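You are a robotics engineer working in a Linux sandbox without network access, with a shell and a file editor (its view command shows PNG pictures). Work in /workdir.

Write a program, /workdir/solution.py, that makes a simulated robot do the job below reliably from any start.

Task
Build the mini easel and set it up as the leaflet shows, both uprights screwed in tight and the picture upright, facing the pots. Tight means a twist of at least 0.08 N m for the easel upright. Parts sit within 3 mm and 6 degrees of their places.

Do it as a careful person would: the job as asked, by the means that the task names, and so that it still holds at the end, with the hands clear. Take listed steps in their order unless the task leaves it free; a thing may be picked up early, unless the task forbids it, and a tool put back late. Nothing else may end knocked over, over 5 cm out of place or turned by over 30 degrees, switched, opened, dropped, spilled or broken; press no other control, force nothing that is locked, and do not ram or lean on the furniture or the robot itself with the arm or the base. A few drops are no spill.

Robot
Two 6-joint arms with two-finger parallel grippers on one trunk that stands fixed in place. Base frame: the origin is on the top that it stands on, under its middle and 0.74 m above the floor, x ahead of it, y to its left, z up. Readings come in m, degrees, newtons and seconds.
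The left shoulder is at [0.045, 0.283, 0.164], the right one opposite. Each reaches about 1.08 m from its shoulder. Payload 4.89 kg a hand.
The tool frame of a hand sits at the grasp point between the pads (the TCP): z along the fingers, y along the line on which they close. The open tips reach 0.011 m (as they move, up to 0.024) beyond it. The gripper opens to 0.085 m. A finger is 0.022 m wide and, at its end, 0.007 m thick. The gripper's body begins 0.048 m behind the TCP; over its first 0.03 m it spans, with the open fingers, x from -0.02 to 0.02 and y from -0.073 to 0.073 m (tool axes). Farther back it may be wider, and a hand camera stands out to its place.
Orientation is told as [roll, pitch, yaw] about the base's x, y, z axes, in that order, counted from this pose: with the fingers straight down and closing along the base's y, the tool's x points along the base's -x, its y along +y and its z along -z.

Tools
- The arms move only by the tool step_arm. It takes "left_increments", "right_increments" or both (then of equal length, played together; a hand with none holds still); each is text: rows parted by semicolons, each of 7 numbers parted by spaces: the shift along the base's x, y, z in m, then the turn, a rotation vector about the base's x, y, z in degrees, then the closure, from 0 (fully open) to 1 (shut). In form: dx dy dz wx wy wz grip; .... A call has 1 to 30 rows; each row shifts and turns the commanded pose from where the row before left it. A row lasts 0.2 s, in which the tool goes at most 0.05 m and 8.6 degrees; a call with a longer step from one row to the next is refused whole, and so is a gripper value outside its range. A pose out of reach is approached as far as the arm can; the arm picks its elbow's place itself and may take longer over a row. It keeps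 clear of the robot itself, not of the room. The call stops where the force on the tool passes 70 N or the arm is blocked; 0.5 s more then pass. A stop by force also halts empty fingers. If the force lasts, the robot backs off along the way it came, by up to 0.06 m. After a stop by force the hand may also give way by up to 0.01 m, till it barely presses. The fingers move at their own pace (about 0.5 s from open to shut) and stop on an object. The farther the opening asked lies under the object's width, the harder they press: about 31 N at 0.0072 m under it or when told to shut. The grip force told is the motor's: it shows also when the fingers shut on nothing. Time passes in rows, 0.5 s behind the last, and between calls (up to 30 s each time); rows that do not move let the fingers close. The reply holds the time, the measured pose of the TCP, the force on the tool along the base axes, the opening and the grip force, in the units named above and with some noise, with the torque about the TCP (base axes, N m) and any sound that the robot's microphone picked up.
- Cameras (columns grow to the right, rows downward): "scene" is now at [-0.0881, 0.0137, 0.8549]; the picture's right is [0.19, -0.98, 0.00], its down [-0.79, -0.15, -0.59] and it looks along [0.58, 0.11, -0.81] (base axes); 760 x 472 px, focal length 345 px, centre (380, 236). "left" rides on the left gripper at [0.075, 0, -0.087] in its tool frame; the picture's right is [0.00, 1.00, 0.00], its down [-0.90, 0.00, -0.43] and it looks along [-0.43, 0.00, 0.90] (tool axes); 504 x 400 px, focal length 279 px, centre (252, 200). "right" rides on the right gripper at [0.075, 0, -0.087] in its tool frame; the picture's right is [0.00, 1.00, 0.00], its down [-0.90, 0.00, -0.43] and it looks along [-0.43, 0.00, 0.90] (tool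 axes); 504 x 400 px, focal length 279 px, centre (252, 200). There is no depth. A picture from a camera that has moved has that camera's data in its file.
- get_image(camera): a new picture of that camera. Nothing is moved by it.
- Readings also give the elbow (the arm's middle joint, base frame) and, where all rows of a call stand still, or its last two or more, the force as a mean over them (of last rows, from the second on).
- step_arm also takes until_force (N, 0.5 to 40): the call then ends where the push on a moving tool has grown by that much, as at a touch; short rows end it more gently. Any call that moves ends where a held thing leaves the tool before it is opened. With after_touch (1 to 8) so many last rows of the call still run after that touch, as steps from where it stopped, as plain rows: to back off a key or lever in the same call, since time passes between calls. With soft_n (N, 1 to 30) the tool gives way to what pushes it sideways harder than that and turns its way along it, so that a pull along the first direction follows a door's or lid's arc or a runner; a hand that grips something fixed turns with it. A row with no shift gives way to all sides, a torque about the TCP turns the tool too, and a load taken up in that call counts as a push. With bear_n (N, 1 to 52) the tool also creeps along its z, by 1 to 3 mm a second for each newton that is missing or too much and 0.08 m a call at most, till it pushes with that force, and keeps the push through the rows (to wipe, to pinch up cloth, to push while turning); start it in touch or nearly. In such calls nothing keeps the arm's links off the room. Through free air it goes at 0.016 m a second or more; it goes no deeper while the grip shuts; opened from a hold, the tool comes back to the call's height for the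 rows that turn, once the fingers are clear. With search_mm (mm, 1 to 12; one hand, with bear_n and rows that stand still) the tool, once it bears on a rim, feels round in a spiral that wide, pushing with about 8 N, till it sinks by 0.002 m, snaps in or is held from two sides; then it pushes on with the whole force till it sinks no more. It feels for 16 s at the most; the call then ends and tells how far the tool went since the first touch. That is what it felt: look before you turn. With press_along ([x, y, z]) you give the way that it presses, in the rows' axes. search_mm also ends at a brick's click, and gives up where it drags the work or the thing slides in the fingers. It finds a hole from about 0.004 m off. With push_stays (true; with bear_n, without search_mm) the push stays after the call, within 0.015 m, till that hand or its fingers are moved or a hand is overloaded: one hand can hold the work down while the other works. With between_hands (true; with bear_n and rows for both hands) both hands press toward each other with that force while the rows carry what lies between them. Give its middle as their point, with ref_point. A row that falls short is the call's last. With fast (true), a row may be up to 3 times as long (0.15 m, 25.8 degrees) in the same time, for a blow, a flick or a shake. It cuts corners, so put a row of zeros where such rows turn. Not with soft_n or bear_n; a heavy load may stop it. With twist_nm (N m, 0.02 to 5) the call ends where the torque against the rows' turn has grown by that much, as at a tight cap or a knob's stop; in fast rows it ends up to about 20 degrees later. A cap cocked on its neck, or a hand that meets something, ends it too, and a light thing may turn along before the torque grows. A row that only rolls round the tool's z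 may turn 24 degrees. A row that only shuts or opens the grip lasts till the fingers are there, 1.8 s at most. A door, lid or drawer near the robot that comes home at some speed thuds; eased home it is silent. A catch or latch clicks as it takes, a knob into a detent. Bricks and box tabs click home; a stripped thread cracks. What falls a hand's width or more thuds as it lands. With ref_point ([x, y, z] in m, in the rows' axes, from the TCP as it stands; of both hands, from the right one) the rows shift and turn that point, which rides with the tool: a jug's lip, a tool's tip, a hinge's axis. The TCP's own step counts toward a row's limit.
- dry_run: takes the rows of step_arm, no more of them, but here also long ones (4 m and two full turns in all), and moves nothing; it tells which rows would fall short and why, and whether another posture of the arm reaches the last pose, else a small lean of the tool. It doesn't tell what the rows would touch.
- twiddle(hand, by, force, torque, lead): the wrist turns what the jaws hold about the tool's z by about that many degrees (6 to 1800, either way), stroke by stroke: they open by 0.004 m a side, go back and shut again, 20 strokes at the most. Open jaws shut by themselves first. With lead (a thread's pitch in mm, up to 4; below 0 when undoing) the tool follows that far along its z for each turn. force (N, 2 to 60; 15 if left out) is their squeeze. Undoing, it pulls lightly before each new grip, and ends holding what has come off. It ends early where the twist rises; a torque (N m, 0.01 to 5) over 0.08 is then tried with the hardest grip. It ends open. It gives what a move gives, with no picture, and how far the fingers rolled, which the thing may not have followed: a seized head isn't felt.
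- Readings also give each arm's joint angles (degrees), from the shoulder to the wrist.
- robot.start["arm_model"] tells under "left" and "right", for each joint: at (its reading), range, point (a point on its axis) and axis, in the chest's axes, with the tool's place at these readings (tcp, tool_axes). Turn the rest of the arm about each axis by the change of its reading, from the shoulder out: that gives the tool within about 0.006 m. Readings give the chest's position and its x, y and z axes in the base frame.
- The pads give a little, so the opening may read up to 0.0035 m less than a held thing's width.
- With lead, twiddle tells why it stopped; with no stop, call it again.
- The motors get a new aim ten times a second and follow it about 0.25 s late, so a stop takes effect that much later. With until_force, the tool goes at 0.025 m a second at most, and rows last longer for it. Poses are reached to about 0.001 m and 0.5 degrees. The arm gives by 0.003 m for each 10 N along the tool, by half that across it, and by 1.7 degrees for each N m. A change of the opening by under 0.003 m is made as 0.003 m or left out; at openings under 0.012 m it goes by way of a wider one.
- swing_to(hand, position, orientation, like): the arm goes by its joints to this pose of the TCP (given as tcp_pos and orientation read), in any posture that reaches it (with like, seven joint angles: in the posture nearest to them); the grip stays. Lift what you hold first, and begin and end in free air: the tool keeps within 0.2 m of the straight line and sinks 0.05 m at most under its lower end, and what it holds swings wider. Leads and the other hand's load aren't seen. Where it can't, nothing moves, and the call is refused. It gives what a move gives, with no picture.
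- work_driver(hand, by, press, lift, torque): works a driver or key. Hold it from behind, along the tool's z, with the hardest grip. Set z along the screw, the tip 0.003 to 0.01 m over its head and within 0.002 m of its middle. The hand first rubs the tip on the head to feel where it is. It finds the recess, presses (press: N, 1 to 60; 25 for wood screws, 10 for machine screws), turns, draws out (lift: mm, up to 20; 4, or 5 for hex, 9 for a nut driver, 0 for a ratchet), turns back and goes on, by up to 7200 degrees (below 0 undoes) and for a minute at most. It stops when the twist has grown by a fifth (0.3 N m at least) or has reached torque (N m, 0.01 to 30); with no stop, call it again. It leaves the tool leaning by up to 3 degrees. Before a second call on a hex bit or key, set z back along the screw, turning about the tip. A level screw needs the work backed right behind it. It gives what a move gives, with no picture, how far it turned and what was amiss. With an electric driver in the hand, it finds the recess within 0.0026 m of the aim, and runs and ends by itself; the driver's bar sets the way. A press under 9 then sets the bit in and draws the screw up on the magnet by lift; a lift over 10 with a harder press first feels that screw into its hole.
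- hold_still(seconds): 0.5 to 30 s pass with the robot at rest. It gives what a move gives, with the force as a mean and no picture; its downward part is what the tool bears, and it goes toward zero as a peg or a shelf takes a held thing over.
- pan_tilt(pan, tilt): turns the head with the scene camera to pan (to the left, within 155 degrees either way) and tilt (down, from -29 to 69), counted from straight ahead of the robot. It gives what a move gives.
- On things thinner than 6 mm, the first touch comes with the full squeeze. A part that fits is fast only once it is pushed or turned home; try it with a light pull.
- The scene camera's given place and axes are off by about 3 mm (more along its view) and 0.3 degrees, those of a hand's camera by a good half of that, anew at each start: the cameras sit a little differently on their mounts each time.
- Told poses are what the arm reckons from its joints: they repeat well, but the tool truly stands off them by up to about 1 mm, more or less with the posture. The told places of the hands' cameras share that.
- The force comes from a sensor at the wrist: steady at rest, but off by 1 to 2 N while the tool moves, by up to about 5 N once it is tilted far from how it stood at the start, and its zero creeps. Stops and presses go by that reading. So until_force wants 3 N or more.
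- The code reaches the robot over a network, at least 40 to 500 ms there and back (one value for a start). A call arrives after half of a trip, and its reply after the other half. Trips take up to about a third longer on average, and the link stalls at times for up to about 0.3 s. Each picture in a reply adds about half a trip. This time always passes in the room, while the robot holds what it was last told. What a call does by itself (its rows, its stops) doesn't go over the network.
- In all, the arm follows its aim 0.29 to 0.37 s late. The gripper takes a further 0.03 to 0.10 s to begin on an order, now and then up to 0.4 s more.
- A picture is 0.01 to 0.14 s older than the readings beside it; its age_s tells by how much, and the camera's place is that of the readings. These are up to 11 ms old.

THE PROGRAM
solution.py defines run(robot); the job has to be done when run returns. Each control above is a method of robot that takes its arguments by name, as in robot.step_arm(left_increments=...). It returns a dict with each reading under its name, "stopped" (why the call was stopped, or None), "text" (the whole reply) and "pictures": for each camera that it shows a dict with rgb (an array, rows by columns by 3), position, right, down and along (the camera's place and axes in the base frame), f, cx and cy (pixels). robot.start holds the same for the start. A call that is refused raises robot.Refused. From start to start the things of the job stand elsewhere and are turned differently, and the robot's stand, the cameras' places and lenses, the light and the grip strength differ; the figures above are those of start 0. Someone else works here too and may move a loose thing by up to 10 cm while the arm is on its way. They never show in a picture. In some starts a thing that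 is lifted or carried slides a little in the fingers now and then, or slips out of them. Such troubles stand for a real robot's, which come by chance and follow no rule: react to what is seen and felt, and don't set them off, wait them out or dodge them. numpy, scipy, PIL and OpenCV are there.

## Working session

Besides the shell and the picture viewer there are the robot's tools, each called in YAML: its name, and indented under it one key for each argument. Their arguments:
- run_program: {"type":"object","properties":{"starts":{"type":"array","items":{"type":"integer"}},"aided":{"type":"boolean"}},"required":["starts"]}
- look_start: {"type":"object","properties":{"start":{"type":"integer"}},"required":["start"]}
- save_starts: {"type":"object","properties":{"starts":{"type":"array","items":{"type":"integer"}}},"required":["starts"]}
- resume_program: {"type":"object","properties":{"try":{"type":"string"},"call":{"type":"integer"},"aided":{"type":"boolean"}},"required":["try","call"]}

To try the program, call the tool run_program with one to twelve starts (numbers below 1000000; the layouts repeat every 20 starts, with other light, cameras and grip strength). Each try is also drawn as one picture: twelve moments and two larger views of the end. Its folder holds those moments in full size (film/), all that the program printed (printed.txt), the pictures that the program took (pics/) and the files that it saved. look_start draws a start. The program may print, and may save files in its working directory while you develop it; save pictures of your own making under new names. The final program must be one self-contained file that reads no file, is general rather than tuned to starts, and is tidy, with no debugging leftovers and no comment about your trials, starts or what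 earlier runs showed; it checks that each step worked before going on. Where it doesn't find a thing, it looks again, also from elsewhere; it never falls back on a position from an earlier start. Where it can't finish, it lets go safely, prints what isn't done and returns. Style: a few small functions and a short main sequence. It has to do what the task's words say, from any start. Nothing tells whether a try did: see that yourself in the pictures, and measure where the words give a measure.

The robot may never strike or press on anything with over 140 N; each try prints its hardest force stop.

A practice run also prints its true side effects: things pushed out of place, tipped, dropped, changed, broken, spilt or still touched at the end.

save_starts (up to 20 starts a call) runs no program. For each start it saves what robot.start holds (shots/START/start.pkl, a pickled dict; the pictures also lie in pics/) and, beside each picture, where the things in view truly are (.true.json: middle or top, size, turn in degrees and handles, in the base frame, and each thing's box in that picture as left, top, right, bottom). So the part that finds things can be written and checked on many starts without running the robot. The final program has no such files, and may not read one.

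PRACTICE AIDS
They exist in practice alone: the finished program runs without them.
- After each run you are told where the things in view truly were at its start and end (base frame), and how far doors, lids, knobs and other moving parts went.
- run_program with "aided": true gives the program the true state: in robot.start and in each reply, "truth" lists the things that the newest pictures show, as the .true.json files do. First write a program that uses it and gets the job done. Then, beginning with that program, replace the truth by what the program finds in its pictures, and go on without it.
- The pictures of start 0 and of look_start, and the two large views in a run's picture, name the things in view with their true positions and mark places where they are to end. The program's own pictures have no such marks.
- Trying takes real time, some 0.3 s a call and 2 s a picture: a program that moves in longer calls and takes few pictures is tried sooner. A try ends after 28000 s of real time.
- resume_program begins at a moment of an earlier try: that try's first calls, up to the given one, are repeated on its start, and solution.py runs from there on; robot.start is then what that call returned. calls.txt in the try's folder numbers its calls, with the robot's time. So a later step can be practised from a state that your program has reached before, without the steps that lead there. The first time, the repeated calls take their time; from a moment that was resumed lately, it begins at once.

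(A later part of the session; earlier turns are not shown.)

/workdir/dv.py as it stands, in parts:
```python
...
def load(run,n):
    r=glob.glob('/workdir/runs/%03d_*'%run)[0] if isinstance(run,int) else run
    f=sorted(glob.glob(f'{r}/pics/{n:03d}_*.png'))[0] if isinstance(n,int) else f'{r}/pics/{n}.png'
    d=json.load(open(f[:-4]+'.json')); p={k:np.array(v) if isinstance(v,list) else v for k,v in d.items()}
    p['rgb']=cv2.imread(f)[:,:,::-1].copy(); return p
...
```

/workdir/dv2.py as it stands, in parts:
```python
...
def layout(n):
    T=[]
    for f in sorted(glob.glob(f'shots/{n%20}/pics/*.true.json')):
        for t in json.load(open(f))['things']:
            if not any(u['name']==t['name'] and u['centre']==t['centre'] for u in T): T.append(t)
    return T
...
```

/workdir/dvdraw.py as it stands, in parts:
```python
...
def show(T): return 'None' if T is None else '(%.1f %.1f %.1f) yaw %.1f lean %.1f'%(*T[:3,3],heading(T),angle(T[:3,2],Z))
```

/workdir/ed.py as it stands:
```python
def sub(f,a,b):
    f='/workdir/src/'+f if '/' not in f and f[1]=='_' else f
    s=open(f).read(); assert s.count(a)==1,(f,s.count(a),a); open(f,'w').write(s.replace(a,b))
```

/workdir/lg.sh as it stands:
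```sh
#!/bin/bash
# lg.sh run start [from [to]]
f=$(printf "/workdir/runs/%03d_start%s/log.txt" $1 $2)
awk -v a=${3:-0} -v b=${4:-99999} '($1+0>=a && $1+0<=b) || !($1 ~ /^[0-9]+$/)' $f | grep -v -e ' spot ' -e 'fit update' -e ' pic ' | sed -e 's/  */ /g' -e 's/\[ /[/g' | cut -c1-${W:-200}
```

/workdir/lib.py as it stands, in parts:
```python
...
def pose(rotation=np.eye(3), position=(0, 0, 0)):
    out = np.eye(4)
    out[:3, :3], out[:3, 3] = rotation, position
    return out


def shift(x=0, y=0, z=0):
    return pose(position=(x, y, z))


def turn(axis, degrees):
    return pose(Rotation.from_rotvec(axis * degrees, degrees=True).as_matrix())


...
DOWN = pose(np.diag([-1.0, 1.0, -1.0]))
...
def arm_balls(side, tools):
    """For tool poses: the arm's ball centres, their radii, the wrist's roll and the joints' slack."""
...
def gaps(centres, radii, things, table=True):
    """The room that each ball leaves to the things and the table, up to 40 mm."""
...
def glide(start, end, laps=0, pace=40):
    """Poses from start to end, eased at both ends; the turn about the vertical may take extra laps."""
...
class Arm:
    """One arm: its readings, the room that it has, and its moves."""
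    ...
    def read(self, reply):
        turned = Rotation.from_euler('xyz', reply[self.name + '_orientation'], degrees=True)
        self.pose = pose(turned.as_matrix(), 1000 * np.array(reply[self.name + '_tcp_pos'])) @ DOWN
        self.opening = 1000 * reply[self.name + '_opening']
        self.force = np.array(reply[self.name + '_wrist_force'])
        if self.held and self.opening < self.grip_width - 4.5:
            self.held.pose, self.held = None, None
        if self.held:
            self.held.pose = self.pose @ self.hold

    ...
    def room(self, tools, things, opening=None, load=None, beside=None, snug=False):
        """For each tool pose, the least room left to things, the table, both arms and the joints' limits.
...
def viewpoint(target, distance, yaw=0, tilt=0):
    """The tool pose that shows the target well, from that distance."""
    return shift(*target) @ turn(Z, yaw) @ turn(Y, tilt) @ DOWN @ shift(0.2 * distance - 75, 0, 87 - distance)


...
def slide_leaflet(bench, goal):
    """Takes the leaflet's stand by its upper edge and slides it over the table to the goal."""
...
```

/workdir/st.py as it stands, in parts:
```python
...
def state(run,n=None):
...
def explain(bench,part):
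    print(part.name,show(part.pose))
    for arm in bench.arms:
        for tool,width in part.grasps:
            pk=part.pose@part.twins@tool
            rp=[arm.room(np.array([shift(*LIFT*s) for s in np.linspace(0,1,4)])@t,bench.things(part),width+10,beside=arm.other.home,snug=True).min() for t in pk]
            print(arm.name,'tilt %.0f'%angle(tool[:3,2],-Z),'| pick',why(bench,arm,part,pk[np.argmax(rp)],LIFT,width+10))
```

run_program:
  starts: [40,41,42,43,44,45,46,47,48,49,50,51]

```text
start 40: the program ran to its end; ended at 256 s after 66 calls; force stops 0; side effects: none; picture: runs/023_start40/film.png
truly, at the start (base frame, m): easel base middle [0.508, 0.068, 0.013], turned -1.0 degrees; spacer collar middle [0.568, -0.069, 0.018], turned 71.0 degrees; spacer collar middle [0.506, -0.41, 0.012], turned 162.0 degrees; canvas ledge middle [0.506, -0.183, 0.035], turned 177.0 degrees; posy study canvas middle [0.432, 0.369, 0.074], turned 96.0 degrees; canvas clamp middle [0.606, 0.249, 0.015], turned -1.0 degrees; arched crest rail middle [0.574, 0.381, 0.037], turned -174.0 degrees; rinsing beaker middle [0.51, 0.458, 0.037], turned 96.0 degrees; paint tub middle [0.319, 0.494, 0.023], turned -36.0 degrees; easel upright middle [0.5, -0.297, 0.025], turned 87.0 degrees; easel upright middle [0.503, -0.249, 0.025], turned 87.0 degrees; upright rest board middle [0.505, -0.196, 0.013], turned 87.0 degrees
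truly, at the end (base frame, m): easel base middle [0.508, 0.068, 0.013], turned -1.0 degrees; spacer collar middle [0.568, -0.069, 0.018], turned 71.0 degrees; spacer collar middle [0.506, -0.41, 0.012], turned 162.0 degrees; canvas ledge middle [0.506, -0.183, 0.035], turned 177.0 degrees; posy study canvas middle [0.432, 0.369, 0.074], turned 96.0 degrees; canvas clamp middle [0.606, 0.249, 0.015], turned -1.0 degrees; arched crest rail middle [0.574, 0.381, 0.037], turned -174.0 degrees; rinsing beaker middle [0.51, 0.458, 0.037], turned 96.0 degrees; paint tub middle [0.319, 0.494, 0.023], turned -36.0 degrees; easel upright middle [0.5, -0.297, 0.025], turned 87.0 degrees; easel upright middle [0.503, -0.249, 0.025], turned 87.0 degrees; upright rest board middle [0.505, -0.196, 0.013], turned 87.0 degrees
slide_leaflet: the left arm has no free way
slide_leaflet: the left arm has no free way
slide_leaflet: the left arm has no free way
slide_leaflet: the left arm has no free way
slide_leaflet: the left arm has no free way
slide_leaflet: the left arm has no free way
slide_leaflet: the left arm has no free way
slide_leaflet: the left arm has no free way
slide_leaflet: the left arm has no free way
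slide_leaflet: the left arm has no free way
Gave up, because the left arm has no free way. Not in place: upright 1, upright 2, collar 1, collar 2, ledge, canvas, clamp, crest, beaker, tub.
calls 66 time 54.6 cpu 248

start 41: the program ran to its end; ended at 1156 s after 393 calls; force stops 0; side effects: none; picture: runs/023_start41/film.png
truly, at the start (base frame, m): easel base middle [0.507, -0.022, 0.013], turned 88.0 degrees; spacer collar middle [0.58, -0.237, 0.021], turned 103.0 degrees; spacer collar middle [0.494, -0.23, 0.021], turned -144.0 degrees; canvas ledge middle [0.484, -0.332, 0.035], turned -177.0 degrees; posy study canvas middle [0.407, 0.24, 0.074], turned 90.0 degrees; canvas clamp middle [0.389, 0.055, 0.009], turned -90.0 degrees; arched crest rail middle [0.55, 0.237, 0.037], turned 180.0 degrees; rinsing beaker middle [0.495, 0.32, 0.037], turned 90.0 degrees; paint tub middle [0.483, 0.405, 0.023], turned -168.0 degrees; easel upright middle [0.491, -0.446, 0.025], turned 93.0 degrees; easel upright middle [0.488, -0.398, 0.025], turned 93.0 degrees; canvas rest board middle [0.515, 0.24, 0.013], turned 90.0 degrees; upright rest board middle [0.485, -0.345, 0.013], turned 93.0 degrees; mini easel leaflet middle [0.201, -0.096, 0.133], turned 97.0 degrees
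truly, at the end (base frame, m): easel base middle [0.502, -0.021, 0.013], turned 86.0 degrees; spacer collar middle [0.453, -0.072, 0.038], turned 49.0 degrees; spacer collar middle [0.461, 0.037, 0.038], turned 125.0 degrees; canvas ledge middle [0.466, -0.019, 0.066], turned 86.0 degrees; posy study canvas middle [0.477, -0.018, 0.137], turned 86.0 degrees; canvas clamp middle [0.47, -0.018, 0.204], turned 86.0 degrees; arched crest rail middle [0.458, -0.017, 0.252], turned 86.0 degrees; rinsing beaker middle [0.537, -0.098, 0.044], turned -98.0 degrees; paint tub middle [0.548, 0.051, 0.039], turned 38.0 degrees; easel upright middle [0.454, -0.073, 0.134], turned 112.0 degrees; easel upright middle [0.461, 0.037, 0.134], turned 134.0 degrees; upright rest board middle [0.485, -0.343, 0.013], turned 93.0 degrees; canvas rest board middle [0.515, 0.24, 0.013], turned 90.0 degrees
install: the clamp slipped out of the fingers
The easel is built.
calls 393 time 1156.0 cpu 108

start 42: the program ran to its end; ended at 1092 s after 361 calls; force stops 0; side effects: none; picture: runs/023_start42/film.png
truly, at the start (base frame, m): easel base middle [0.512, -0.012, 0.013], turned 100.0 degrees; spacer collar middle [0.374, -0.109, 0.012], turned 96.0 degrees; canvas ledge middle [0.511, -0.277, 0.035], turned -179.0 degrees; posy study canvas middle [0.403, 0.279, 0.074], turned 96.0 degrees; canvas clamp middle [0.554, 0.207, 0.023], turned 6.0 degrees; arched crest rail middle [0.546, 0.29, 0.037], turned -174.0 degrees; rinsing beaker middle [0.483, 0.367, 0.037], turned 96.0 degrees; paint tub middle [0.659, 0.366, 0.029], turned -132.0 degrees; easel upright middle [0.513, -0.391, 0.025], turned 91.0 degrees; easel upright middle [0.512, -0.343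, 0.025], turned 91.0 degrees; canvas rest board middle [0.511, 0.289, 0.013], turned 96.0 degrees; upright rest board middle [0.511, -0.29, 0.013], turned 91.0 degrees
truly, at the end (base frame, m): easel base middle [0.51, -0.011, 0.013], turned 99.0 degrees; spacer collar middle [0.474, -0.073, 0.038], turned -10.0 degrees; spacer collar middle [0.457, 0.036, 0.038], turned -134.0 degrees; canvas ledge middle [0.475, -0.017, 0.066], turned 99.0 degrees; posy study canvas middle [0.484, -0.015, 0.137], turned 99.0 degrees; canvas clamp middle [0.477, -0.017, 0.204], turned 99.0 degrees; arched crest rail middle [0.466, -0.019, 0.252], turned 99.0 degrees; rinsing beaker middle [0.562, -0.079, 0.044], turned -87.0 degrees; paint tub middle [0.538, 0.07, 0.039], turned 88.0 degrees; easel upright middle [0.475, -0.073, 0.134], turned 113.0 degrees; easel upright middle [0.457, 0.036, 0.134], turned 118.0 degrees; canvas rest board middle [0.511, 0.289, 0.013], turned 96.0 degrees; upright rest board middle [0.511, -0.288, 0.013], turned 91.0 degrees
The easel is built.
calls 361 time 1091.7 cpu 98

start 43: the program ran to its end; ended at 1094 s after 348 calls; force stops 0; side effects: none; picture: runs/023_start43/film.png
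truly, at the start (base frame, m): easel base middle [0.449, -0.059, 0.013], turned 99.0 degrees; spacer collar middle [0.599, -0.145, 0.012], turned -151.0 degrees; spacer collar middle [0.417, -0.23, 0.021], turned 166.0 degrees; canvas ledge middle [0.515, -0.327, 0.035], turned 180.0 degrees; posy study canvas middle [0.407, 0.24, 0.074], turned 90.0 degrees; canvas clamp middle [0.657, 0.048, 0.009], turned 81.0 degrees; arched crest rail middle [0.55, 0.237, 0.037], turned 180.0 degrees; rinsing beaker middle [0.466, 0.304, 0.037], turned 63.0 degrees; paint tub middle [0.569, 0.329, 0.032], turned 96.0 degrees; easel upright middle [0.515, -0.442, 0.025], turned 90.0 degrees; easel upright middle [0.515, -0.394, 0.025], turned 90.0 degrees; canvas rest board middle [0.515, 0.24, 0.013], turned 90.0 degrees; upright rest board middle [0.515, -0.34, 0.013], turned 90.0 degrees
truly, at the end (base frame, m): easel base middle [0.445, -0.059, 0.013], turned 99.0 degrees; spacer collar middle [0.409, -0.119, 0.038], turned -73.0 degrees; spacer collar middle [0.392, -0.011, 0.038], turned -168.0 degrees; canvas ledge middle [0.41, -0.064, 0.066], turned 99.0 degrees; posy study canvas middle [0.418, -0.062, 0.137], turned 99.0 degrees; canvas clamp middle [0.545, -0.066, 0.023], turned 99.0 degrees; arched crest rail middle [0.55, 0.237, 0.037], turned 180.0 degrees; rinsing beaker middle [0.466, 0.304, 0.037], turned 63.0 degrees; paint tub middle [0.569, 0.329, 0.032], turned 96.0 degrees; easel upright middle [0.409, -0.12, 0.134], turned 94.0 degrees; easel upright middle [0.392, -0.011, 0.134], turned 109.0 degrees; upright rest board middle [0.515, -0.34, 0.013], turned 90.0 degrees; canvas rest board middle [0.515, 0.24, 0.013], turned 90.0 degrees
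install: the clamp slipped out of the fingers
install: no grasp of the clamp has room
install: no grasp of the clamp has room
install: no grasp of the clamp has room
install: no grasp of the clamp has room
install: no grasp of the clamp has room
install: no grasp of the clamp has room
install: no grasp of the clamp has room
install: no grasp of the clamp has room
install: no grasp of the clamp has room
Gave up, because no grasp of the clamp has room. Not in place: clamp, crest, beaker, tub.
calls 348 time 1093.3 cpu 210

start 44: the program ran to its end; ended at 982 s after 344 calls; force stops 0; side effects: none; picture: runs/023_start44/film.png
truly, at the start (base frame, m): easel base middle [0.444, 0.006, 0.013], turned 90.0 degrees; spacer collar middle [0.652, -0.009, 0.012], turned -45.0 degrees; spacer collar middle [0.621, -0.108, 0.012], turned 179.0 degrees; canvas ledge middle [0.515, -0.277, 0.035], turned 180.0 degrees; posy study canvas middle [0.444, 0.294, 0.074], turned 92.0 degrees; canvas clamp middle [0.695, 0.41, 0.011], turned 105.0 degrees; arched crest rail middle [0.587, 0.296, 0.037], turned -178.0 degrees; rinsing beaker middle [0.515, 0.368, 0.037], turned -118.0 degrees; paint tub middle [0.635, 0.128, 0.023], turned 67.0 degrees; easel upright middle [0.515, -0.392, 0.025], turned 90.0 degrees; easel upright middle [0.515, -0.344, 0.025], turned 90.0 degrees; canvas rest board middle [0.552, 0.298, 0.013], turned 92.0 degrees; upright rest board middle [0.515, -0.29, 0.013], turned 90.0 degrees; mini easel leaflet middle [0.213, -0.017, 0.133], turned 96.0 degrees
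truly, at the end (base frame, m): easel base middle [0.443, 0.005, 0.013], turned 89.0 degrees; spacer collar middle [0.396, -0.049, 0.038], turned -73.0 degrees; spacer collar middle [0.399, 0.061, 0.038], turned 84.0 degrees; canvas ledge middle [0.407, 0.006, 0.066], turned 89.0 degrees; posy study canvas middle [0.417, 0.006, 0.137], turned 88.0 degrees; canvas clamp middle [0.41, 0.006, 0.204], turned 88.0 degrees; arched crest rail middle [0.398, 0.006, 0.252], turned 88.0 degrees; rinsing beaker middle [0.481, -0.072, 0.044], turned 63.0 degrees; paint tub middle [0.484, 0.08, 0.039], turned -53.0 degrees; easel upright middle [0.396, -0.049, 0.134], turned 108.0 degrees; easel upright middle [0.399, 0.061, 0.134], turned 121.0 degrees; canvas rest board middle [0.552, 0.298, 0.013], turned 92.0 degrees; upright rest board middle [0.515, -0.29, 0.013], turned 90.0 degrees
install: the beaker is not where it was
The easel is built.
calls 344 time 981.6 cpu 93

start 45: the program ran to its end; ended at 977 s after 361 calls; force stops 0; side effects: none; picture: runs/023_start45/film.png
truly, at the start (base frame, m): easel base middle [0.498, -0.08, 0.013], turned 91.0 degrees; spacer collar middle [0.626, -0.073, 0.012], turned -154.0 degrees; spacer collar middle [0.591, -0.269, 0.021], turned -72.0 degrees; canvas ledge middle [0.525, -0.384, 0.035], turned -171.0 degrees; posy study canvas middle [0.376, 0.209, 0.074], turned 82.0 degrees; canvas clamp middle [0.506, 0.104, 0.023], turned -8.0 degrees; arched crest rail middle [0.517, 0.187, 0.037], turned 172.0 degrees; rinsing beaker middle [0.518, 0.277, 0.037], turned 172.0 degrees; paint tub middle [0.648, 0.394, 0.023], turned -11.0 degrees; easel upright middle [0.543, -0.497, 0.025], turned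 99.0 degrees; easel upright middle [0.535, -0.449, 0.025], turned 99.0 degrees; upright rest board middle [0.527, -0.397, 0.013], turned 99.0 degrees; canvas rest board middle [0.483, 0.195, 0.013], turned 82.0 degrees
truly, at the end (base frame, m): easel base middle [0.494, -0.08, 0.013], turned 90.0 degrees; spacer collar middle [0.449, -0.024, 0.038], turned -37.0 degrees; spacer collar middle [0.448, -0.135, 0.038], turned -144.0 degrees; canvas ledge middle [0.457, -0.08, 0.066], turned 90.0 degrees; posy study canvas middle [0.468, -0.079, 0.137], turned 89.0 degrees; canvas clamp middle [0.46, -0.078, 0.204], turned 90.0 degrees; arched crest rail middle [0.448, -0.078, 0.252], turned 90.0 degrees; rinsing beaker middle [0.533, -0.155, 0.044], turned -12.0 degrees; paint tub middle [0.535, -0.005, 0.039], turned -160.0 degrees; easel upright middle [0.448, -0.134, 0.134], turned 104.0 degrees; easel upright middle [0.449, -0.024, 0.134], turned 114.0 degrees; upright rest board middle [0.527, -0.397, 0.013], turned 99.0 degrees; canvas rest board middle [0.483, 0.195, 0.013], turned 82.0 degrees
The easel is built.
calls 361 time 976.4 cpu 93

start 46: the program ran to its end; ended at 1084 s after 402 calls; force stops 0; side effects: none; picture: runs/023_start46/film.png
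truly, at the start (base frame, m): easel base middle [0.444, -0.048, 0.013], turned 92.0 degrees; spacer collar middle [0.409, -0.498, 0.012], turned -92.0 degrees; spacer collar middle [0.579, -0.011, 0.012], turned 6.0 degrees; canvas ledge middle [0.465, -0.327, 0.035], turned -180.0 degrees; posy study canvas middle [0.378, 0.256, 0.074], turned 88.0 degrees; canvas clamp middle [0.524, 0.131, 0.02], turned -176.0 degrees; arched crest rail middle [0.521, 0.248, 0.037], turned 178.0 degrees; rinsing beaker middle [0.435, 0.328, 0.037], turned -1.0 degrees; paint tub middle [0.235, 0.319, 0.023], turned -4.0 degrees; easel upright middle [0.466, -0.441, 0.025], turned 90.0 degrees; easel upright middle [0.466, -0.393, 0.025], turned 90.0 degrees; canvas rest board middle [0.486, 0.252, 0.013], turned 88.0 degrees; upright rest board middle [0.465, -0.34, 0.013], turned 90.0 degrees; mini easel leaflet middle [0.175, -0.075, 0.133], turned 93.0 degrees
truly, at the end (base frame, m): easel base middle [0.439, -0.049, 0.013], turned 92.0 degrees; spacer collar middle [0.396, -0.106, 0.038], turned -125.0 degrees; spacer collar middle [0.391, 0.004, 0.038], turned 129.0 degrees; canvas ledge middle [0.402, -0.052, 0.066], turned 92.0 degrees; posy study canvas middle [0.412, -0.051, 0.137], turned 92.0 degrees; canvas clamp middle [0.405, -0.051, 0.204], turned 93.0 degrees; arched crest rail middle [0.394, -0.051, 0.252], turned 92.0 degrees; rinsing beaker middle [0.482, -0.123, 0.044], turned 179.0 degrees; paint tub middle [0.235, 0.319, 0.023], turned -4.0 degrees; easel upright middle [0.396, -0.106, 0.134], turned 102.0 degrees; easel upright middle [0.391, 0.004, 0.134], turned 105.0 degrees; canvas rest board middle [0.486, 0.253, 0.013], turned 88.0 degrees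; upright rest board middle [0.465, -0.34, 0.013], turned 90.0 degrees; mini easel leaflet middle [0.171, -0.076, 0.133], turned 93.0 degrees
install: the left arm did not get there (None)
install: the left arm did not get there (None)
install: the left arm did not get there (None)
install: the left arm did not get there (None)
install: the left arm did not get there (None)
install: the left arm did not get there (None)
install: the left arm did not get there (None)
install: the left arm did not get there (None)
install: the left arm did not get there (None)
install: the left arm did not get there (None)
Gave up, because the left arm did not get there (None). Not in place: tub.
calls 402 time 1084.3 cpu 103

start 47: the program ran to its end; ended at 1023 s after 330 calls; force stops 0; side effects: none; picture: runs/023_start47/film.png
truly, at the start (base frame, m): easel base middle [0.512, -0.018, 0.013], turned 95.0 degrees; spacer collar middle [0.371, -0.095, 0.012], turned 155.0 degrees; spacer collar middle [0.653, 0.009, 0.012], turned 105.0 degrees; canvas ledge middle [0.519, -0.283, 0.035], turned -174.0 degrees; posy study canvas middle [0.429, 0.301, 0.074], turned 88.0 degrees; canvas clamp middle [0.655, 0.442, 0.012], turned 31.0 degrees; arched crest rail middle [0.572, 0.293, 0.037], turned 178.0 degrees; rinsing beaker middle [0.519, 0.378, 0.037], turned 88.0 degrees; paint tub middle [0.671, 0.123, 0.023], turned -1.0 degrees; easel upright middle [0.53, -0.397, 0.025], turned 96.0 degrees; easel upright middle [0.526, -0.349, 0.025], turned 96.0 degrees; canvas rest board middle [0.537, 0.297, 0.013], turned 88.0 degrees; upright rest board middle [0.52, -0.296, 0.013], turned 96.0 degrees; mini easel leaflet middle [0.208, -0.032,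 0.133], turned 93.0 degrees
truly, at the end (base frame, m): easel base middle [0.508, -0.015, 0.013], turned 93.0 degrees; spacer collar middle [0.467, -0.072, 0.038], turned -155.0 degrees; spacer collar middle [0.461, 0.038, 0.038], turned 77.0 degrees; canvas ledge middle [0.472, -0.016, 0.066], turned 93.0 degrees; posy study canvas middle [0.483, -0.016, 0.137], turned 93.0 degrees; canvas clamp middle [0.474, -0.017, 0.204], turned 93.0 degrees; arched crest rail middle [0.464, -0.018, 0.252], turned 93.0 degrees; rinsing beaker middle [0.553, -0.087, 0.044], turned -75.0 degrees; paint tub middle [0.544, 0.062, 0.039], turned -116.0 degrees; easel upright middle [0.466, -0.072, 0.134], turned 102.0 degrees; easel upright middle [0.46, 0.038, 0.134], turned 120.0 degrees; canvas rest board middle [0.537, 0.297, 0.013], turned 88.0 degrees; upright rest board middle [0.52, -0.296, 0.013], turned 96.0 degrees
The easel is built.
calls 330 time 1022.6 cpu 87

start 48: the program ran to its end; ended at 1120 s after 376 calls; force stops 0; side effects: none; picture: runs/023_start48/film.png
truly, at the start (base frame, m): easel base middle [0.495, -0.1, 0.013], turned 90.0 degrees; spacer collar middle [0.464, -0.284, 0.021], turned 2.0 degrees; spacer collar middle [0.636, -0.087, 0.012], turned -36.0 degrees; canvas ledge middle [0.511, -0.383, 0.035], turned 173.0 degrees; posy study canvas middle [0.407, 0.19, 0.074], turned 90.0 degrees; canvas clamp middle [0.596, 0.093, 0.023], turned 21.0 degrees; arched crest rail middle [0.55, 0.187, 0.037], turned 180.0 degrees; rinsing beaker middle [0.525, 0.276, 0.037], turned -95.0 degrees; paint tub middle [0.49, 0.361, 0.023], turned 27.0 degrees; easel upright middle [0.499, -0.496, 0.025], turned 83.0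 degrees; easel upright middle [0.504, -0.448, 0.025], turned 83.0 degrees; canvas rest board middle [0.515, 0.19, 0.013], turned 90.0 degrees; upright rest board middle [0.51, -0.395, 0.013], turned 83.0 degrees; mini easel leaflet middle [0.215, -0.106, 0.133], turned 93.0 degrees
truly, at the end (base frame, m): easel base middle [0.49, -0.099, 0.013], turned 89.0 degrees; spacer collar middle [0.446, -0.043, 0.038], turned 46.0 degrees; spacer collar middle [0.444, -0.153, 0.038], turned 36.0 degrees; canvas ledge middle [0.454, -0.099, 0.066], turned 88.0 degrees; posy study canvas middle [0.464, -0.098, 0.137], turned 88.0 degrees; canvas clamp middle [0.456, -0.098, 0.204], turned 89.0 degrees; arched crest rail middle [0.444, -0.099, 0.252], turned 88.0 degrees; rinsing beaker middle [0.528, -0.175, 0.044], turned 85.0 degrees; paint tub middle [0.531, -0.026, 0.039], turned -125.0 degrees; easel upright middle [0.443, -0.153, 0.134], turned 105.0 degrees; easel upright middle [0.446, -0.043, 0.134], turned 116.0 degrees; upright rest board middle [0.51, -0.395, 0.013], turned 83.0 degrees; canvas rest board middle [0.515, 0.19, 0.013], turned 90.0 degrees
install: the collar 1 has moved in the fingers
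The easel is built.
calls 376 time 1119.8 cpu 114

start 49: the program ran to its end; ended at 1038 s after 367 calls; force stops 0; side effects: none; picture: runs/023_start49/film.png
truly, at the start (base frame, m): easel base middle [0.476, -0.022, 0.013], turned -88.0 degrees; spacer collar middle [0.589, -0.497, 0.012], turned 136.0 degrees; spacer collar middle [0.634, -0.101, 0.012], turned -50.0 degrees; canvas ledge middle [0.516, -0.282, 0.035], turned 177.0 degrees; posy study canvas middle [0.407, 0.29, 0.074], turned 90.0 degrees; canvas clamp middle [0.642, 0.209, 0.018], turned -1.0 degrees; arched crest rail middle [0.55, 0.287, 0.037], turned 180.0 degrees; rinsing beaker middle [0.462, 0.386, 0.037], turned -175.0 degrees; paint tub middle [0.602, 0.092, 0.023], turned 149.0 degrees; easel upright middle [0.51, -0.396, 0.025], turned 87.0 degrees; easel upright middle [0.513, -0.348, 0.025], turned 87.0 degrees; canvas rest board middle [0.515, 0.29, 0.013], turned 90.0 degrees; upright rest board middle [0.516, -0.295, 0.013], turned 87.0 degrees; mini easel leaflet middle [0.236, 0.003, 0.133], turned 85.0 degrees
truly, at the end (base frame, m): easel base middle [0.48, -0.02, 0.013], turned -85.0 degrees; canvas ledge middle [0.516, -0.018, 0.066], turned -85.0 degrees; posy study canvas middle [0.507, -0.017, 0.137], turned -85.0 degrees; canvas clamp middle [0.514, -0.017, 0.204], turned -86.0 degrees; arched crest rail middle [0.526, -0.016, 0.252], turned 95.0 degrees; rinsing beaker middle [0.435, 0.052, 0.044], turned 176.0 degrees; paint tub middle [0.446, -0.099, 0.039], turned -102.0 degrees; easel upright middle [0.53, -0.071, 0.134], turned 109.0 degrees; canvas rest board middle [0.515, 0.29, 0.013], turned 90.0 degrees; upright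 rest board middle [0.516, -0.295, 0.013], turned 87.0 degrees
The easel is built.
calls 367 time 1038.4 cpu 91

start 50: the program ran to its end; ended at 1014 s after 359 calls; force stops 0; side effects: none; picture: runs/023_start50/film.png
truly, at the start (base frame, m): easel base middle [0.554, -0.033, 0.013], turned 66.0 degrees; spacer collar middle [0.358, -0.215, 0.017], turned 179.0 degrees; spacer collar middle [0.576, -0.259, 0.021], turned -75.0 degrees; canvas ledge middle [0.515, -0.327, 0.035], turned 180.0 degrees; posy study canvas middle [0.386, 0.25, 0.074], turned 94.0 degrees; canvas clamp middle [0.59, 0.416, 0.011], turned -120.0 degrees; arched crest rail middle [0.529, 0.258, 0.037], turned -176.0 degrees; rinsing beaker middle [0.469, 0.319, 0.037], turned -60.0 degrees; paint tub middle [0.396, 0.388, 0.028], turned -80.0 degrees; easel upright middle [0.515, -0.442, 0.025], turned 90.0 degrees; easel upright middle [0.515, -0.394, 0.025], turned 90.0 degrees; canvas rest board middle [0.494, 0.258, 0.013], turned 94.0 degrees; upright rest board middle [0.515, -0.34, 0.013], turned 90.0 degrees; mini easel leaflet middle [0.189, -0.064, 0.133], turned 100.0 degrees
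truly, at the end (base frame, m): easel base middle [0.549, -0.029, 0.013], turned 65.0 degrees; spacer collar middle [0.484, -0.059, 0.038], turned 88.0 degrees; spacer collar middle [0.532, 0.039, 0.038], turned 102.0 degrees; canvas ledge middle [0.516, -0.013, 0.066], turned 64.0 degrees; posy study canvas middle [0.525, -0.019, 0.137], turned 64.0 degrees; canvas clamp middle [0.519, -0.014, 0.204], turned 65.0 degrees; arched crest rail middle [0.508, -0.01, 0.252], turned 64.0 degrees; rinsing beaker middle [0.553, -0.115, 0.044], turned 53.0 degrees; paint tub middle [0.618, 0.021, 0.039], turned 61.0 degrees; easel upright middle [0.485, -0.059, 0.134], turned 110.0 degrees; easel upright middle [0.532, 0.04, 0.134], turned 120.0 degrees; upright rest board middle [0.515, -0.34, 0.013], turned 90.0 degrees; canvas rest board middle [0.494, 0.258, 0.013], turned 94.0 degrees
The easel is built.
calls 359 time 1014.2 cpu 92

start 51: the program ran to its end; ended at 1018 s after 354 calls; force stops 0; side effects: none; picture: runs/023_start51/film.png
truly, at the start (base frame, m): easel base middle [0.495, -0.06, 0.013], turned 93.0 degrees; spacer collar middle [0.463, -0.526, 0.012], turned -23.0 degrees; spacer collar middle [0.524, -0.22, 0.02], turned -88.0 degrees; canvas ledge middle [0.52, -0.331, 0.035], turned 177.0 degrees; posy study canvas middle [0.375, 0.236, 0.074], turned 89.0 degrees; canvas clamp middle [0.647, -0.024, 0.006], turned 58.0 degrees; arched crest rail middle [0.518, 0.231, 0.037], turned 179.0 degrees; rinsing beaker middle [0.464, 0.315, 0.037], turned 89.0 degrees; paint tub middle [0.364, 0.445, 0.023], turned 135.0 degrees; easel upright middle [0.515, -0.445, 0.025], turned 87.0 degrees; easel upright middle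 [0.517, -0.397, 0.025], turned 87.0 degrees; upright rest board middle [0.519, -0.344, 0.013], turned 87.0 degrees; canvas rest board middle [0.483, 0.234, 0.013], turned 89.0 degrees
truly, at the end (base frame, m): easel base middle [0.49, -0.058, 0.013], turned 92.0 degrees; spacer collar middle [0.446, -0.115, 0.038], turned -40.0 degrees; spacer collar middle [0.443, -0.005, 0.038], turned 99.0 degrees; canvas ledge middle [0.454, -0.058, 0.066], turned 91.0 degrees; posy study canvas middle [0.463, -0.059, 0.137], turned 91.0 degrees; canvas clamp middle [0.456, -0.059, 0.204], turned 91.0 degrees; arched crest rail middle [0.445, -0.059, 0.252], turned 91.0 degrees; rinsing beaker middle [0.532, -0.132, 0.044], turned -87.0 degrees; paint tub middle [0.528, 0.018, 0.039], turned -95.0 degrees; easel upright middle [0.446, -0.114, 0.134], turned 102.0 degrees; easel upright middle [0.443, -0.004, 0.134], turned 100.0 degrees; upright rest board middle [0.519, -0.344, 0.013], turned 87.0 degrees; canvas rest board middle [0.483, 0.234, 0.013], turned 89.0 degrees
install: the collar 2 slipped out of the fingers
The easel is built.
calls 354 time 1018.0 cpu 96
```

```bash
cd /workdir; W=170 ./lg.sh 23 40 0 22 | grep -v refine | tail -12; grep "refine leaflet" runs/023_start40/log.txt | head -3; echo; grep -n TROUBLE runs/023_start46/log.txt | head -3; N=$(grep -m1 TROUBLE runs/023_start46/log.txt | awk '{print $1}'); W=220 ./lg.sh 23 46 $((N-10)) $((N+1)) | grep -v refine
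```

```text
 2 10.2 step r <genexpr><park<survey 6 [540.1 -259.9 379. ] [0.2 11.9 0. ] F [-0.5 0.6 -1.3] op 85.3 
 6 42.7 step r <genexpr><survey<take_stock 7 [561. -99.7 347.7] [-0.2 12.1 0. ] F [-0.5 0.4 -0.8] op 85.3 
 9 54.6 step r <genexpr><park<survey 7 [541.2 -260.6 378.9] [-0.1 12.1 0. ] F [-0.9 0.7 -0.4] op 85.3 
 12 54.6 TROUBLE the left arm has no free way
 18 54.6 TROUBLE the left arm has no free way
  1    0.0   refine leaflet ['001_scene'] 0.97 1.81 (204.2 148.8 1.5) y95.9 l0.0 mark 0.50 err 

821:342  960.4 TROUBLE the left arm did not get there (None)
830:347  971.6 TROUBLE the left arm did not get there (None)
839:352  982.0 TROUBLE the left arm did not get there (None)
332 932.3 step l line<settle<build_in 4 [485.5 -120. 79.5] [-0.3 -29.9 -147.4] F [-1.3 0.7 1.4] op 42.5 
333 934.6 step l line<lower<build_in 8 {'until_force': 8} [486.3 -121. 63.6] [0.3 -29.9 -147.2] F [-1.4 0.7 2.4] op 42.5 
334 936.8 step l line<lower<build_in 4 {'until_force': 8} [486.2 -120.6 63.5] [0.1 -30. -147.4] F [-1. 0.8 2. ] op 42.5 STOP stopped in row 4 (left hand): the force on the tool changed 
335 937.9 step l fingers<build_in<build 1 [486.2 -120.6 63.5] [0.1 -29.9 -147.4] F [-1.2 0.3 0.9] op 58.3 
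336 939.6 step l line<build_in<build 5 [486. -120.9 113.3] [0.2 -29.9 -147.4] F [-1.1 1. 0.7] op 58.3 
337 941.6 step l <genexpr><look 5 [503.7 -110.9 221.1] [-0.1 -14.9 -149.7] F [-1.3 0.7 0. ] op 58.3 
339 949.6 step l <genexpr><look 29 [416.8 -237.1 165.6] [-0.1 40.1 -120.5] F [-1.3 -0.1 -1. ] op 58.3 
340 949.6 fit measure_easel base ['338_left', '340_left'] 0.88 0.97 (439.4 -50.5 0.0) y92.5 l0.1 moved [0.4 -0.2 0.1 -0. 0. -0. ] err 
340 949.6 fit measure_easel base ['338_left', '340_left'] 0.89 0.97 (439.4 -50.5 0.1) y92.5 l0.1 moved [0. -0. 0.1 -0. 0. 0. ] err 
340 949.6 fit confirm beaker ['338_left', '340_left'] 0.95 0.95 (483.0 -124.1 16.5) y92.5 l0.2 moved [0.3 -0.5 0.2 -0.1 0.1 -0. ] err 
340 949.6 fit confirm beaker ['338_left', '340_left'] 0.95 0.95 (482.9 -124.1 16.5) y92.5 l0.4 moved [-0.1 -0.1 0. -0.1 0.1 -0. ] err 
341 958.8 step l <genexpr><look 30 [-14.9 25.7 391.6] [-0.1 -15.2 -119.8] F [-1.1 0.6 0.8] op 58.3 
342 960.4 step l <genexpr><look 8 [-13.4 25.2 259.3] [-0.1 -15.2 -119.8] F [-0.4 0.7 0.5] op 58.3 left hand out of reach, approached as far as the arm can: row 4 (row 4: the arm would meet the robot's body; short by 0.01
342 960.4 TROUBLE the left arm did not get there (None)
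343 965.8 step l <genexpr><park<survey 23 [541. 329.6 378.7] [-0.3 12.4 -0.1] F [-1.7 0.1 0.2] op 58.3 
```

```bash
cd /workdir && N=$(grep -m1 TROUBLE runs/023_start43/log.txt | awk '{print $1}'); W=200 ./lg.sh 23 43 $((N-3)) $((N+14)) | tail -24; python3 - <<'E'
from st import *
b,r,views,e=state('23.43')
explain(b,b.parts['clamp'])
E
```

```text
255 798.1 refine clamp ['251_right', '253_right', '255_right'] 0.33 0.92 (522.7 -25.7 8.7) y98.9 l0.0 mark 0.50 err 
255 798.1 refine clamp ['251_right', '253_right', '255_right'] 0.34 0.93 (522.7 -25.4 8.7) y98.9 l0.0 mark 0.50 err 
255 798.1 refine clamp ['251_right', '253_right', '255_right'] 0.37 0.96 (536.4 -112.9 10.7) y98.9 l0.0 mark 0.50 err 
255 798.1 refine clamp ['251_right', '253_right', '255_right'] 0.39 0.99 (536.5 -114.1 8.0) y98.9 l0.0 mark 0.50 err 
255 798.1 refine clamp ['251_right', '253_right', '255_right'] 0.99 1.92 (554.8 -64.6 17.5) y98.8 l145.5 mark 0.50 err 
255 798.1 refine clamp ['251_right', '253_right', '255_right'] 0.99 1.92 (554.8 -64.6 17.5) y98.8 l145.4 mark 0.50 err 
255 798.1 refine clamp ['251_right', '253_right', '255_right'] 0.40 1.04 (536.6 -114.6 14.4) y-81.1 l180.0 mark 0.50 err 
255 798.1 refine clamp ['251_right', '253_right', '255_right'] 0.41 1.04 (537.1 -117.9 10.6) y-81.0 l180.0 mark 0.50 err 
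255 798.1 refine clamp ['251_right', '253_right', '255_right'] 0.33 0.92 (522.8 -26.3 13.5) y-81.2 l180.0 mark 0.50 err 
255 798.1 refine clamp ['251_right', '253_right', '255_right'] 0.38 1.00 (522.6 -24.9 11.4) y-81.2 l180.0 mark 0.50 err 
255 798.1 refine clamp ['251_right', '253_right', '255_right'] 0.36 0.99 (536.3 -67.3 45.1) y-80.1 l85.0 mark 0.50 err 
255 798.1 refine clamp ['251_right', '253_right', '255_right'] 0.34 1.11 (530.0 -68.5 39.9) y99.4 l81.2 mark 0.50 err 
255 798.1 refine clamp ['251_right', '253_right', '255_right'] 0.34 1.11 (534.9 -106.4 41.2) y101.3 l82.6 mark 0.50 err 
255 798.1 refine clamp ['251_right', '253_right', '255_right'] 0.32 1.09 (534.8 -106.2 41.2) y101.3 l82.4 mark 0.50 err 
255 798.1 refine clamp ['251_right', '253_right', '255_right'] 0.31 0.97 (520.4 -23.7 42.9) y97.9 l90.0 mark 0.50 err 
255 798.1 refine clamp ['251_right', '253_right', '255_right'] 0.31 0.97 (520.4 -24.1 42.9) y98.0 l90.0 mark 0.50 err 
255 798.1 refine clamp ['251_right', '253_right', '255_right'] 0.32 1.10 (532.8 -68.7 17.1) y-80.6 l82.4 mark 0.50 err 
255 798.1 refine clamp ['251_right', '253_right', '255_right'] 0.33 1.11 (533.0 -67.7 17.1) y-80.6 l81.9 mark 0.50 err 
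255 798.1 refine clamp ['251_right', '253_right', '255_right'] 0.40 1.10 (540.5 -113.9 11.9) y-79.8 l86.7 mark 0.50 err 
255 798.1 refine clamp ['251_right', '253_right', '255_right'] 0.41 1.09 (540.6 -114.5 11.5) y-79.9 l86.5 mark 0.50 err 
255 798.1 refine clamp ['251_right', '253_right', '255_right'] 0.23 1.06 (528.2 -27.8 14.0) y98.8 l90.0 mark 0.50 err 
255 798.1 refine clamp ['251_right', '253_right', '255_right'] 0.24 1.07 (528.2 -28.0 13.9) y98.8 l90.0 mark 0.50 err 
255 798.1 TROUBLE no grasp of the clamp has room
256 813.3 step r <genexpr><park<survey 10 [541.3 -330.2 378.3] [0.2 11.5 0. ] F [-0.5 -0.4 0.4] op 67.9 
clamp (555.0 -64.2 18.0) yaw 98.7 lean 145.2
left tilt 0 | pick none -884 leaflet -884
left tilt 0 | pick none -884 leaflet -884
left tilt 0 | pick none -887 leaflet -887
left tilt 0 | pick none -881 leaflet -881
left tilt 0 | pick none -881 leaflet -881
left tilt 0 | pick none -887 leaflet -887
left tilt 0 | pick none -890 leaflet -890
left tilt 0 | pick none -878 leaflet -878
left tilt 20 | pick none -926 leaflet -926
left tilt 20 | pick none -748 leaflet -748
left tilt 20 | pick none -927 leaflet -927
left tilt 20 | pick none -748 leaflet -748
left tilt 20 | pick none -925 leaflet -925
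left tilt 20 | pick none -748 leaflet -748
left tilt 20 | pick none -928 leaflet -928
left tilt 20 | pick none -748 leaflet -748
left tilt 20 | pick none -748 leaflet -748
left tilt 20 | pick none -926 leaflet -926
left tilt 20 | pick none -748 leaflet -748
left tilt 20 | pick none -925 leaflet -925
left tilt 20 | pick none -748 leaflet -748
left tilt 20 | pick none -927 leaflet -927
left tilt 20 | pick none -751 leaflet -751
left tilt 20 | pick none -924 leaflet -924
left tilt 180 | pick none -12 leaflet -12
left tilt 180 | pick none -13 leaflet -13
left tilt 180 | pick none -13 leaflet -13
left tilt 180 | pick none -12 leaflet -12
left tilt 150 | pick none -13 leaflet -13
left tilt 150 | pick leaflet -171 none -59
left tilt 150 | pick none -13 leaflet -13
left tilt 150 | pick leaflet -66 none -13
left tilt 150 | pick leaflet -66 none -13
left tilt 150 | pick none -13 leaflet -13
left tilt 150 | pick leaflet -171 none -59
left tilt 150 | pick none -13 leaflet -13
left tilt 90 | pick none -580 leaflet -580
left tilt 90 | pick none -581 leaflet -581
left tilt 90 | pick none -581 leaflet -581
left tilt 90 | pick none -580 leaflet -580
left tilt 90 | pick none -523 leaflet -523
left tilt 90 | pick none -525 leaflet -525
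left tilt 90 | pick none -524 leaflet -524
left tilt 90 | pick none -525 leaflet -525
left tilt 90 | pick none -525 leaflet -525
left tilt 90 | pick none -524 leaflet -524
left tilt 90 | pick none -525 leaflet -525
left tilt 90 | pick none -523 leaflet -523
left tilt 90 | pick leaflet -143 canvas -47
left tilt 90 | pick upright 2 -172 canvas -151
left tilt 90 | pick upright 2 -172 canvas -151
left tilt 90 | pick leaflet -143 canvas -47
left tilt 90 | pick leaflet -146 base -39
left tilt 90 | pick canvas -209 upright 1 -150
left tilt 90 | pick leaflet -117 upright 2 -108
left tilt 90 | pick canvas -184 upright 2 -184
left tilt 90 | pick canvas -184 upright 2 -184
left tilt 90 | pick leaflet -117 upright 2 -108
left tilt 90 | pick canvas -209 upright 1 -150
left tilt 90 | pick leaflet -146 base -39
right tilt 0 | pick none -931 leaflet -931
right tilt 0 | pick none -931 leaflet -931
right tilt 0 | pick none -928 leaflet -928
right tilt 0 | pick none -933 leaflet -933
right tilt 0 | pick none -933 leaflet -933
right tilt 0 | pick none -928 leaflet -928
right tilt 0 | pick none -926 leaflet -926
right tilt 0 | pick none -935 leaflet -935
right tilt 20 | pick none -846 leaflet -846
right tilt 20 | pick none -917 leaflet -917
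right tilt 20 | pick none -839 leaflet -839
right tilt 20 | pick none -913 leaflet -913
right tilt 20 | pick none -854 leaflet -854
right tilt 20 | pick none -920 leaflet -920
right tilt 20 | pick none -831 leaflet -831
right tilt 20 | pick none -909 leaflet -909
right tilt 20 | pick none -917 leaflet -917
right tilt 20 | pick none -846 leaflet -846
right tilt 20 | pick none -920 leaflet -920
right tilt 20 | pick none -854 leaflet -854
right tilt 20 | pick none -913 leaflet -913
right tilt 20 | pick none -839 leaflet -839
right tilt 20 | pick none -923 leaflet -923
right tilt 20 | pick none -861 leaflet -861
right tilt 180 | pick leaflet -44 none -12
right tilt 180 | pick leaflet -55 none -13
right tilt 180 | pick leaflet -55 none -13
right tilt 180 | pick leaflet -44 none -12
right tilt 150 | pick leaflet -69 none -13
right tilt 150 | pick leaflet -69 none -14
right tilt 150 | pick leaflet -46 none -13
right tilt 150 | pick leaflet -63 none -13
right tilt 150 | pick leaflet -63 none -13
right tilt 150 | pick leaflet -46 none -13
right tilt 150 | pick leaflet -69 none -14
right tilt 150 | pick leaflet -69 none -13
right tilt 90 | pick none -580 leaflet -580
right tilt 90 | pick none -581 leaflet -581
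right tilt 90 | pick none -581 leaflet -581
right tilt 90 | pick none -580 leaflet -580
right tilt 90 | pick none -523 leaflet -523
right tilt 90 | pick none -525 leaflet -525
right tilt 90 | pick none -524 leaflet -524
right tilt 90 | pick none -525 leaflet -525
right tilt 90 | pick none -525 leaflet -525
right tilt 90 | pick none -524 leaflet -524
right tilt 90 | pick none -525 leaflet -525
right tilt 90 | pick none -523 leaflet -523
right tilt 90 | pick leaflet -149 canvas -47
right tilt 90 | pick leaflet -141 upright 1 -60
right tilt 90 | pick leaflet -141 upright 1 -60
right tilt 90 | pick leaflet -149 canvas -47
right tilt 90 | pick leaflet -141 ledge -50
right tilt 90 | pick leaflet -87 base -39
right tilt 90 | pick leaflet -142 upright 2 -108
right tilt 90 | pick leaflet -87 canvas -70
right tilt 90 | pick leaflet -87 canvas -70
right tilt 90 | pick leaflet -142 upright 2 -108
right tilt 90 | pick leaflet -87 base -39
right tilt 90 | pick leaflet -141 ledge -50
```

```bash
cd /workdir && cat > t23.py <<'E'
from st import *
import traceback,time
b,r,views,e=state('23.40',12)
b.arms[1].pose=b.arms[1].home=viewpoint((480,-260,0),470,0,12)
b.survey=lambda *a:None
R=S.Arm.route
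def route(s,goal,things):
    t=time.time(); o=R(s,goal,things); print('route',s.name,show(s.pose),'->',show(goal),None if o is None else len(o),'%.1fs'%(time.time()-t),s.room(np.array([s.pose,goal]),things),arm_balls(s.side,np.array([s.pose,goal]))[2:])
    if o is None:
        for T in glide(s.pose,goal): 
            c,rad=arm_balls(s.side,T[None])[:2]; g=gaps(c[0],rad,[b.leaflet]); print('   ',show(T),s.room(T,things).round(0),s.room(T,[]).round(0),g.argmin(),g.min().round(0))
    return o
S.Arm.route=route
for a in b.arms: b.robot.st[a.name+'_tcp_pos']=a.pose[:3,3]/1000; b.robot.st[a.name+'_orientation']=[0,12,0]
try: slide_leaflet(b,shift(204)@turn(Z,90))
except Exception as x: print(repr(x))
E
python3 t23.py; W=150 ./lg.sh 23 40 0 3 | grep -v refine | head; python3 -c "
import cv2
im=cv2.imread('runs/023_start46/film/11_1084s.png') if 0 else None
import glob
f=sorted(glob.glob('runs/023_start46/film/*'))
cv2.imwrite('view/a.png',cv2.imread(f[-1]))"
```

```text
route left (541.0 330.0 378.6) yaw 180.0 lean 168.0 -> (114.6 140.0 318.1) yaw 95.6 lean 150.0 15 0.0s [-41.59  40.  ] (array([4.68, 9.58]), array([67.01, 38.35]))
Trouble('the fingers missed the leaflet')
 2 10.2 step r <genexpr><park<survey 6 [540.1 -259.9 379. ] [0.2 11.9 0. ] F [-0.5 0.6 -1.3] op 85.3 
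```

View /workdir/view/a.png

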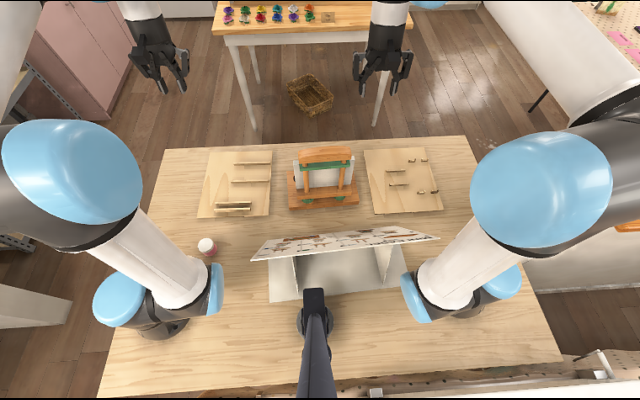

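```bash
cd /workdir && python3 - <<'E'
from ed import sub
sub('./t23.py',"for a in b.arms: b.robot","b.arms[0].pose=views['012_scene']['tools'][0]; b.arms[0].home=shift(500,330,380)@DOWN\nfor a in b.arms: b.robot")
sub('./t23.py',"        for T in glide(s.pose,goal): ","        for T in [s.pose,*glide(s.pose,goal)[::3],*[shift(z=z)@s.pose for z in (20,40,80,160)]]: ")
E
python3 t23.py | cut -c1-200 | head -40
```

```text
route left (229.9 879.7 256.9) yaw -179.9 lean 179.9 -> (114.6 140.0 318.1) yaw 95.6 lean 150.0 None 2.9s [-37.38  40.  ] (array([85.49,  9.58]), array([67.99, 38.35]))
    (229.9 879.7 256.9) yaw -179.9 lean 179.9 [-37.] [40.] 1 -12.0
    (227.9 866.7 258.0) yaw 178.6 lean 179.6 [-37.] [40.] 1 -12.0
    (211.7 762.9 266.6) yaw 166.8 lean 175.3 [-35.] [40.] 5 -12.0
    (193.5 646.1 276.2) yaw 153.4 lean 170.6 [-50.] [40.] 6 -17.0
    (175.3 529.3 285.9) yaw 140.1 lean 165.8 [-135.] [-135.] 7 27.0
    (157.1 412.5 295.5) yaw 126.7 lean 161.1 [-189.] [-189.] 0 -28.0
    (138.9 295.7 305.2) yaw 113.4 lean 156.3 [-40.] [-40.] 0 40.0
    (120.7 178.9 314.9) yaw 100.0 lean 151.6 [32.] [40.] 0 40.0
    (229.9 879.7 276.9) yaw -179.9 lean 179.9 [-37.] [40.] 1 -12.0
    (229.9 879.7 296.9) yaw -179.9 lean 179.9 [-37.] [40.] 1 -12.0
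    (229.9 879.7 336.9) yaw -179.9 lean 179.9 [-37.] [40.] 1 -12.0
    (229.9 879.7 416.9) yaw -179.9 lean 179.9 [-37.] [40.] 1 -12.0
NoRoom('the left arm has no free way')
```

```bash
cd /workdir && cat dv2.py | head -40; ls shots; python3 - <<'E'
from dv2 import *
for n in (0,1,6):
    s=pickle.load(open(f'shots/{n}/start.pkl','rb')); print(n,s['left_tcp_pos'],s['right_tcp_pos'])
    for t in layout(n): print('  ',t['name'],t['centre'],t['yaw'])
E
```

```text
import json,glob,pickle,cv2,numpy as np,re
import lib as S
from lib import *
np.set_printoptions(precision=2,suppress=True,linewidth=150)
CAM=pose(np.column_stack([[0,1,0],unit(np.array([-0.9,0,-0.43])),unit(np.array([-0.43,0,0.9]))]),(75,0,-87))
class FakeArm:
    def __init__(s,name): s.name=name; s.side=1 if name=='left' else -1; s.mount=np.eye(4); s.opening=85; s.pose=None
    balls=Arm.balls
def pic(f):
    d=json.load(open(f[:-4]+'.json')); d['rgb']=cv2.imread(f)[:,:,::-1].copy(); return d
def load_run(r,openings={}):
    arms={n:FakeArm(n) for n in ('left','right')}
    fs=sorted(glob.glob(r+'/pics/*.png')); out={}
    for n in arms: arms[n].pose=camera_pose(pic(r+f'/pics/000_{n}.png'))@inv(CAM)
    for f in fs:
        k=f.split('/')[-1][:-4]; n=k.split('_')[1]; d=pic(f)
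        if n in arms: arms[n].pose=camera_pose(d)@inv(CAM); arms[n].opening=openings.get(int(k[:3]),85)
        v=View(d,list(arms.values()),arms.get(n)); v.key=k; v.tool=arms[n].pose if n in arms else None; out[k]=v
    return out,arms
def layout(n):
    T=[]
    for f in sorted(glob.glob(f'shots/{n%20}/pics/*.true.json')):
        for t in json.load(open(f))['things']:
            if not any(u['name']==t['name'] and u['centre']==t['centre'] for u in T): T.append(t)
    return T
exec(open('/workdir/dvdraw.py').read())
0
1
10
11
12
13
14
15
16
17
18
19
2
3
4
5
6
7
8
9
0 [0.4038, 0.2482, 0.2594] [0.6535, -0.2823, 0.2604]
   easel base [0.508, 0.068, 0.013] -1.0
   spacer collar [0.568, -0.069, 0.018] 71.0
   spacer collar [0.506, -0.41, 0.012] 162.0
   canvas ledge [0.506, -0.183, 0.035] 177.0
   posy study canvas [0.432, 0.369, 0.074] 96.0
   canvas clamp [0.606, 0.249, 0.015] -1.0
   arched crest rail [0.574, 0.381, 0.037] -174.0
   rinsing beaker [0.51, 0.458, 0.037] 96.0
   paint tub [0.319, 0.494, 0.023] -36.0
   easel upright [0.5, -0.297, 0.025] 87.0
   easel upright [0.503, -0.249, 0.025] 87.0
   mini easel leaflet [0.202, 0.144, 0.133] 96.0
   upright rest board [0.505, -0.196, 0.013] 87.0
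   canvas rest board [0.539, 0.381, 0.013] 96.0
1 [0.5749, 0.2578, 0.3156] [0.5433, -0.1408, 0.2877]
   easel base [0.507, -0.022, 0.013] 88.0
   spacer collar [0.58, -0.237, 0.021] 103.0
   spacer collar [0.494, -0.23, 0.021] -144.0
   canvas ledge [0.484, -0.332, 0.035] -177.0
   posy study canvas [0.407, 0.24, 0.074] 90.0
   canvas clamp [0.389, 0.055, 0.009] -90.0
   arched crest rail [0.55, 0.237, 0.037] 180.0
   rinsing beaker [0.495, 0.32, 0.037] 90.0
   paint tub [0.483, 0.405, 0.023] -168.0
   easel upright [0.491, -0.446, 0.025] 93.0
   easel upright [0.488, -0.398, 0.025] 93.0
   canvas rest board [0.515, 0.24, 0.013] 90.0
   upright rest board [0.485, -0.345, 0.013] 93.0
   mini easel leaflet [0.201, -0.096, 0.133] 97.0
6 [0.5034, 0.2479, 0.2995] [0.5486, -0.1158, 0.2677]
   easel base [0.444, -0.048, 0.013] 92.0
   spacer collar [0.409, -0.498, 0.012] -92.0
   spacer collar [0.579, -0.011, 0.012] 6.0
   canvas ledge [0.465, -0.327, 0.035] 180.0
   posy study canvas [0.379, 0.256, 0.074] 88.0
   canvas clamp [0.525, 0.131, 0.02] -176.0
   arched crest rail [0.521, 0.248, 0.037] 178.0
   rinsing beaker [0.435, 0.328, 0.037] -1.0
   paint tub [0.235, 0.318, 0.023] -4.0
   easel upright [0.465, -0.442, 0.025] 90.0
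   easel upright [0.465, -0.394, 0.025] 90.0
   canvas rest board [0.487, 0.252, 0.013] 88.0
   upright rest board [0.465, -0.34, 0.013] 90.0
   mini easel leaflet [0.175, -0.075, 0.133] 93.0
```

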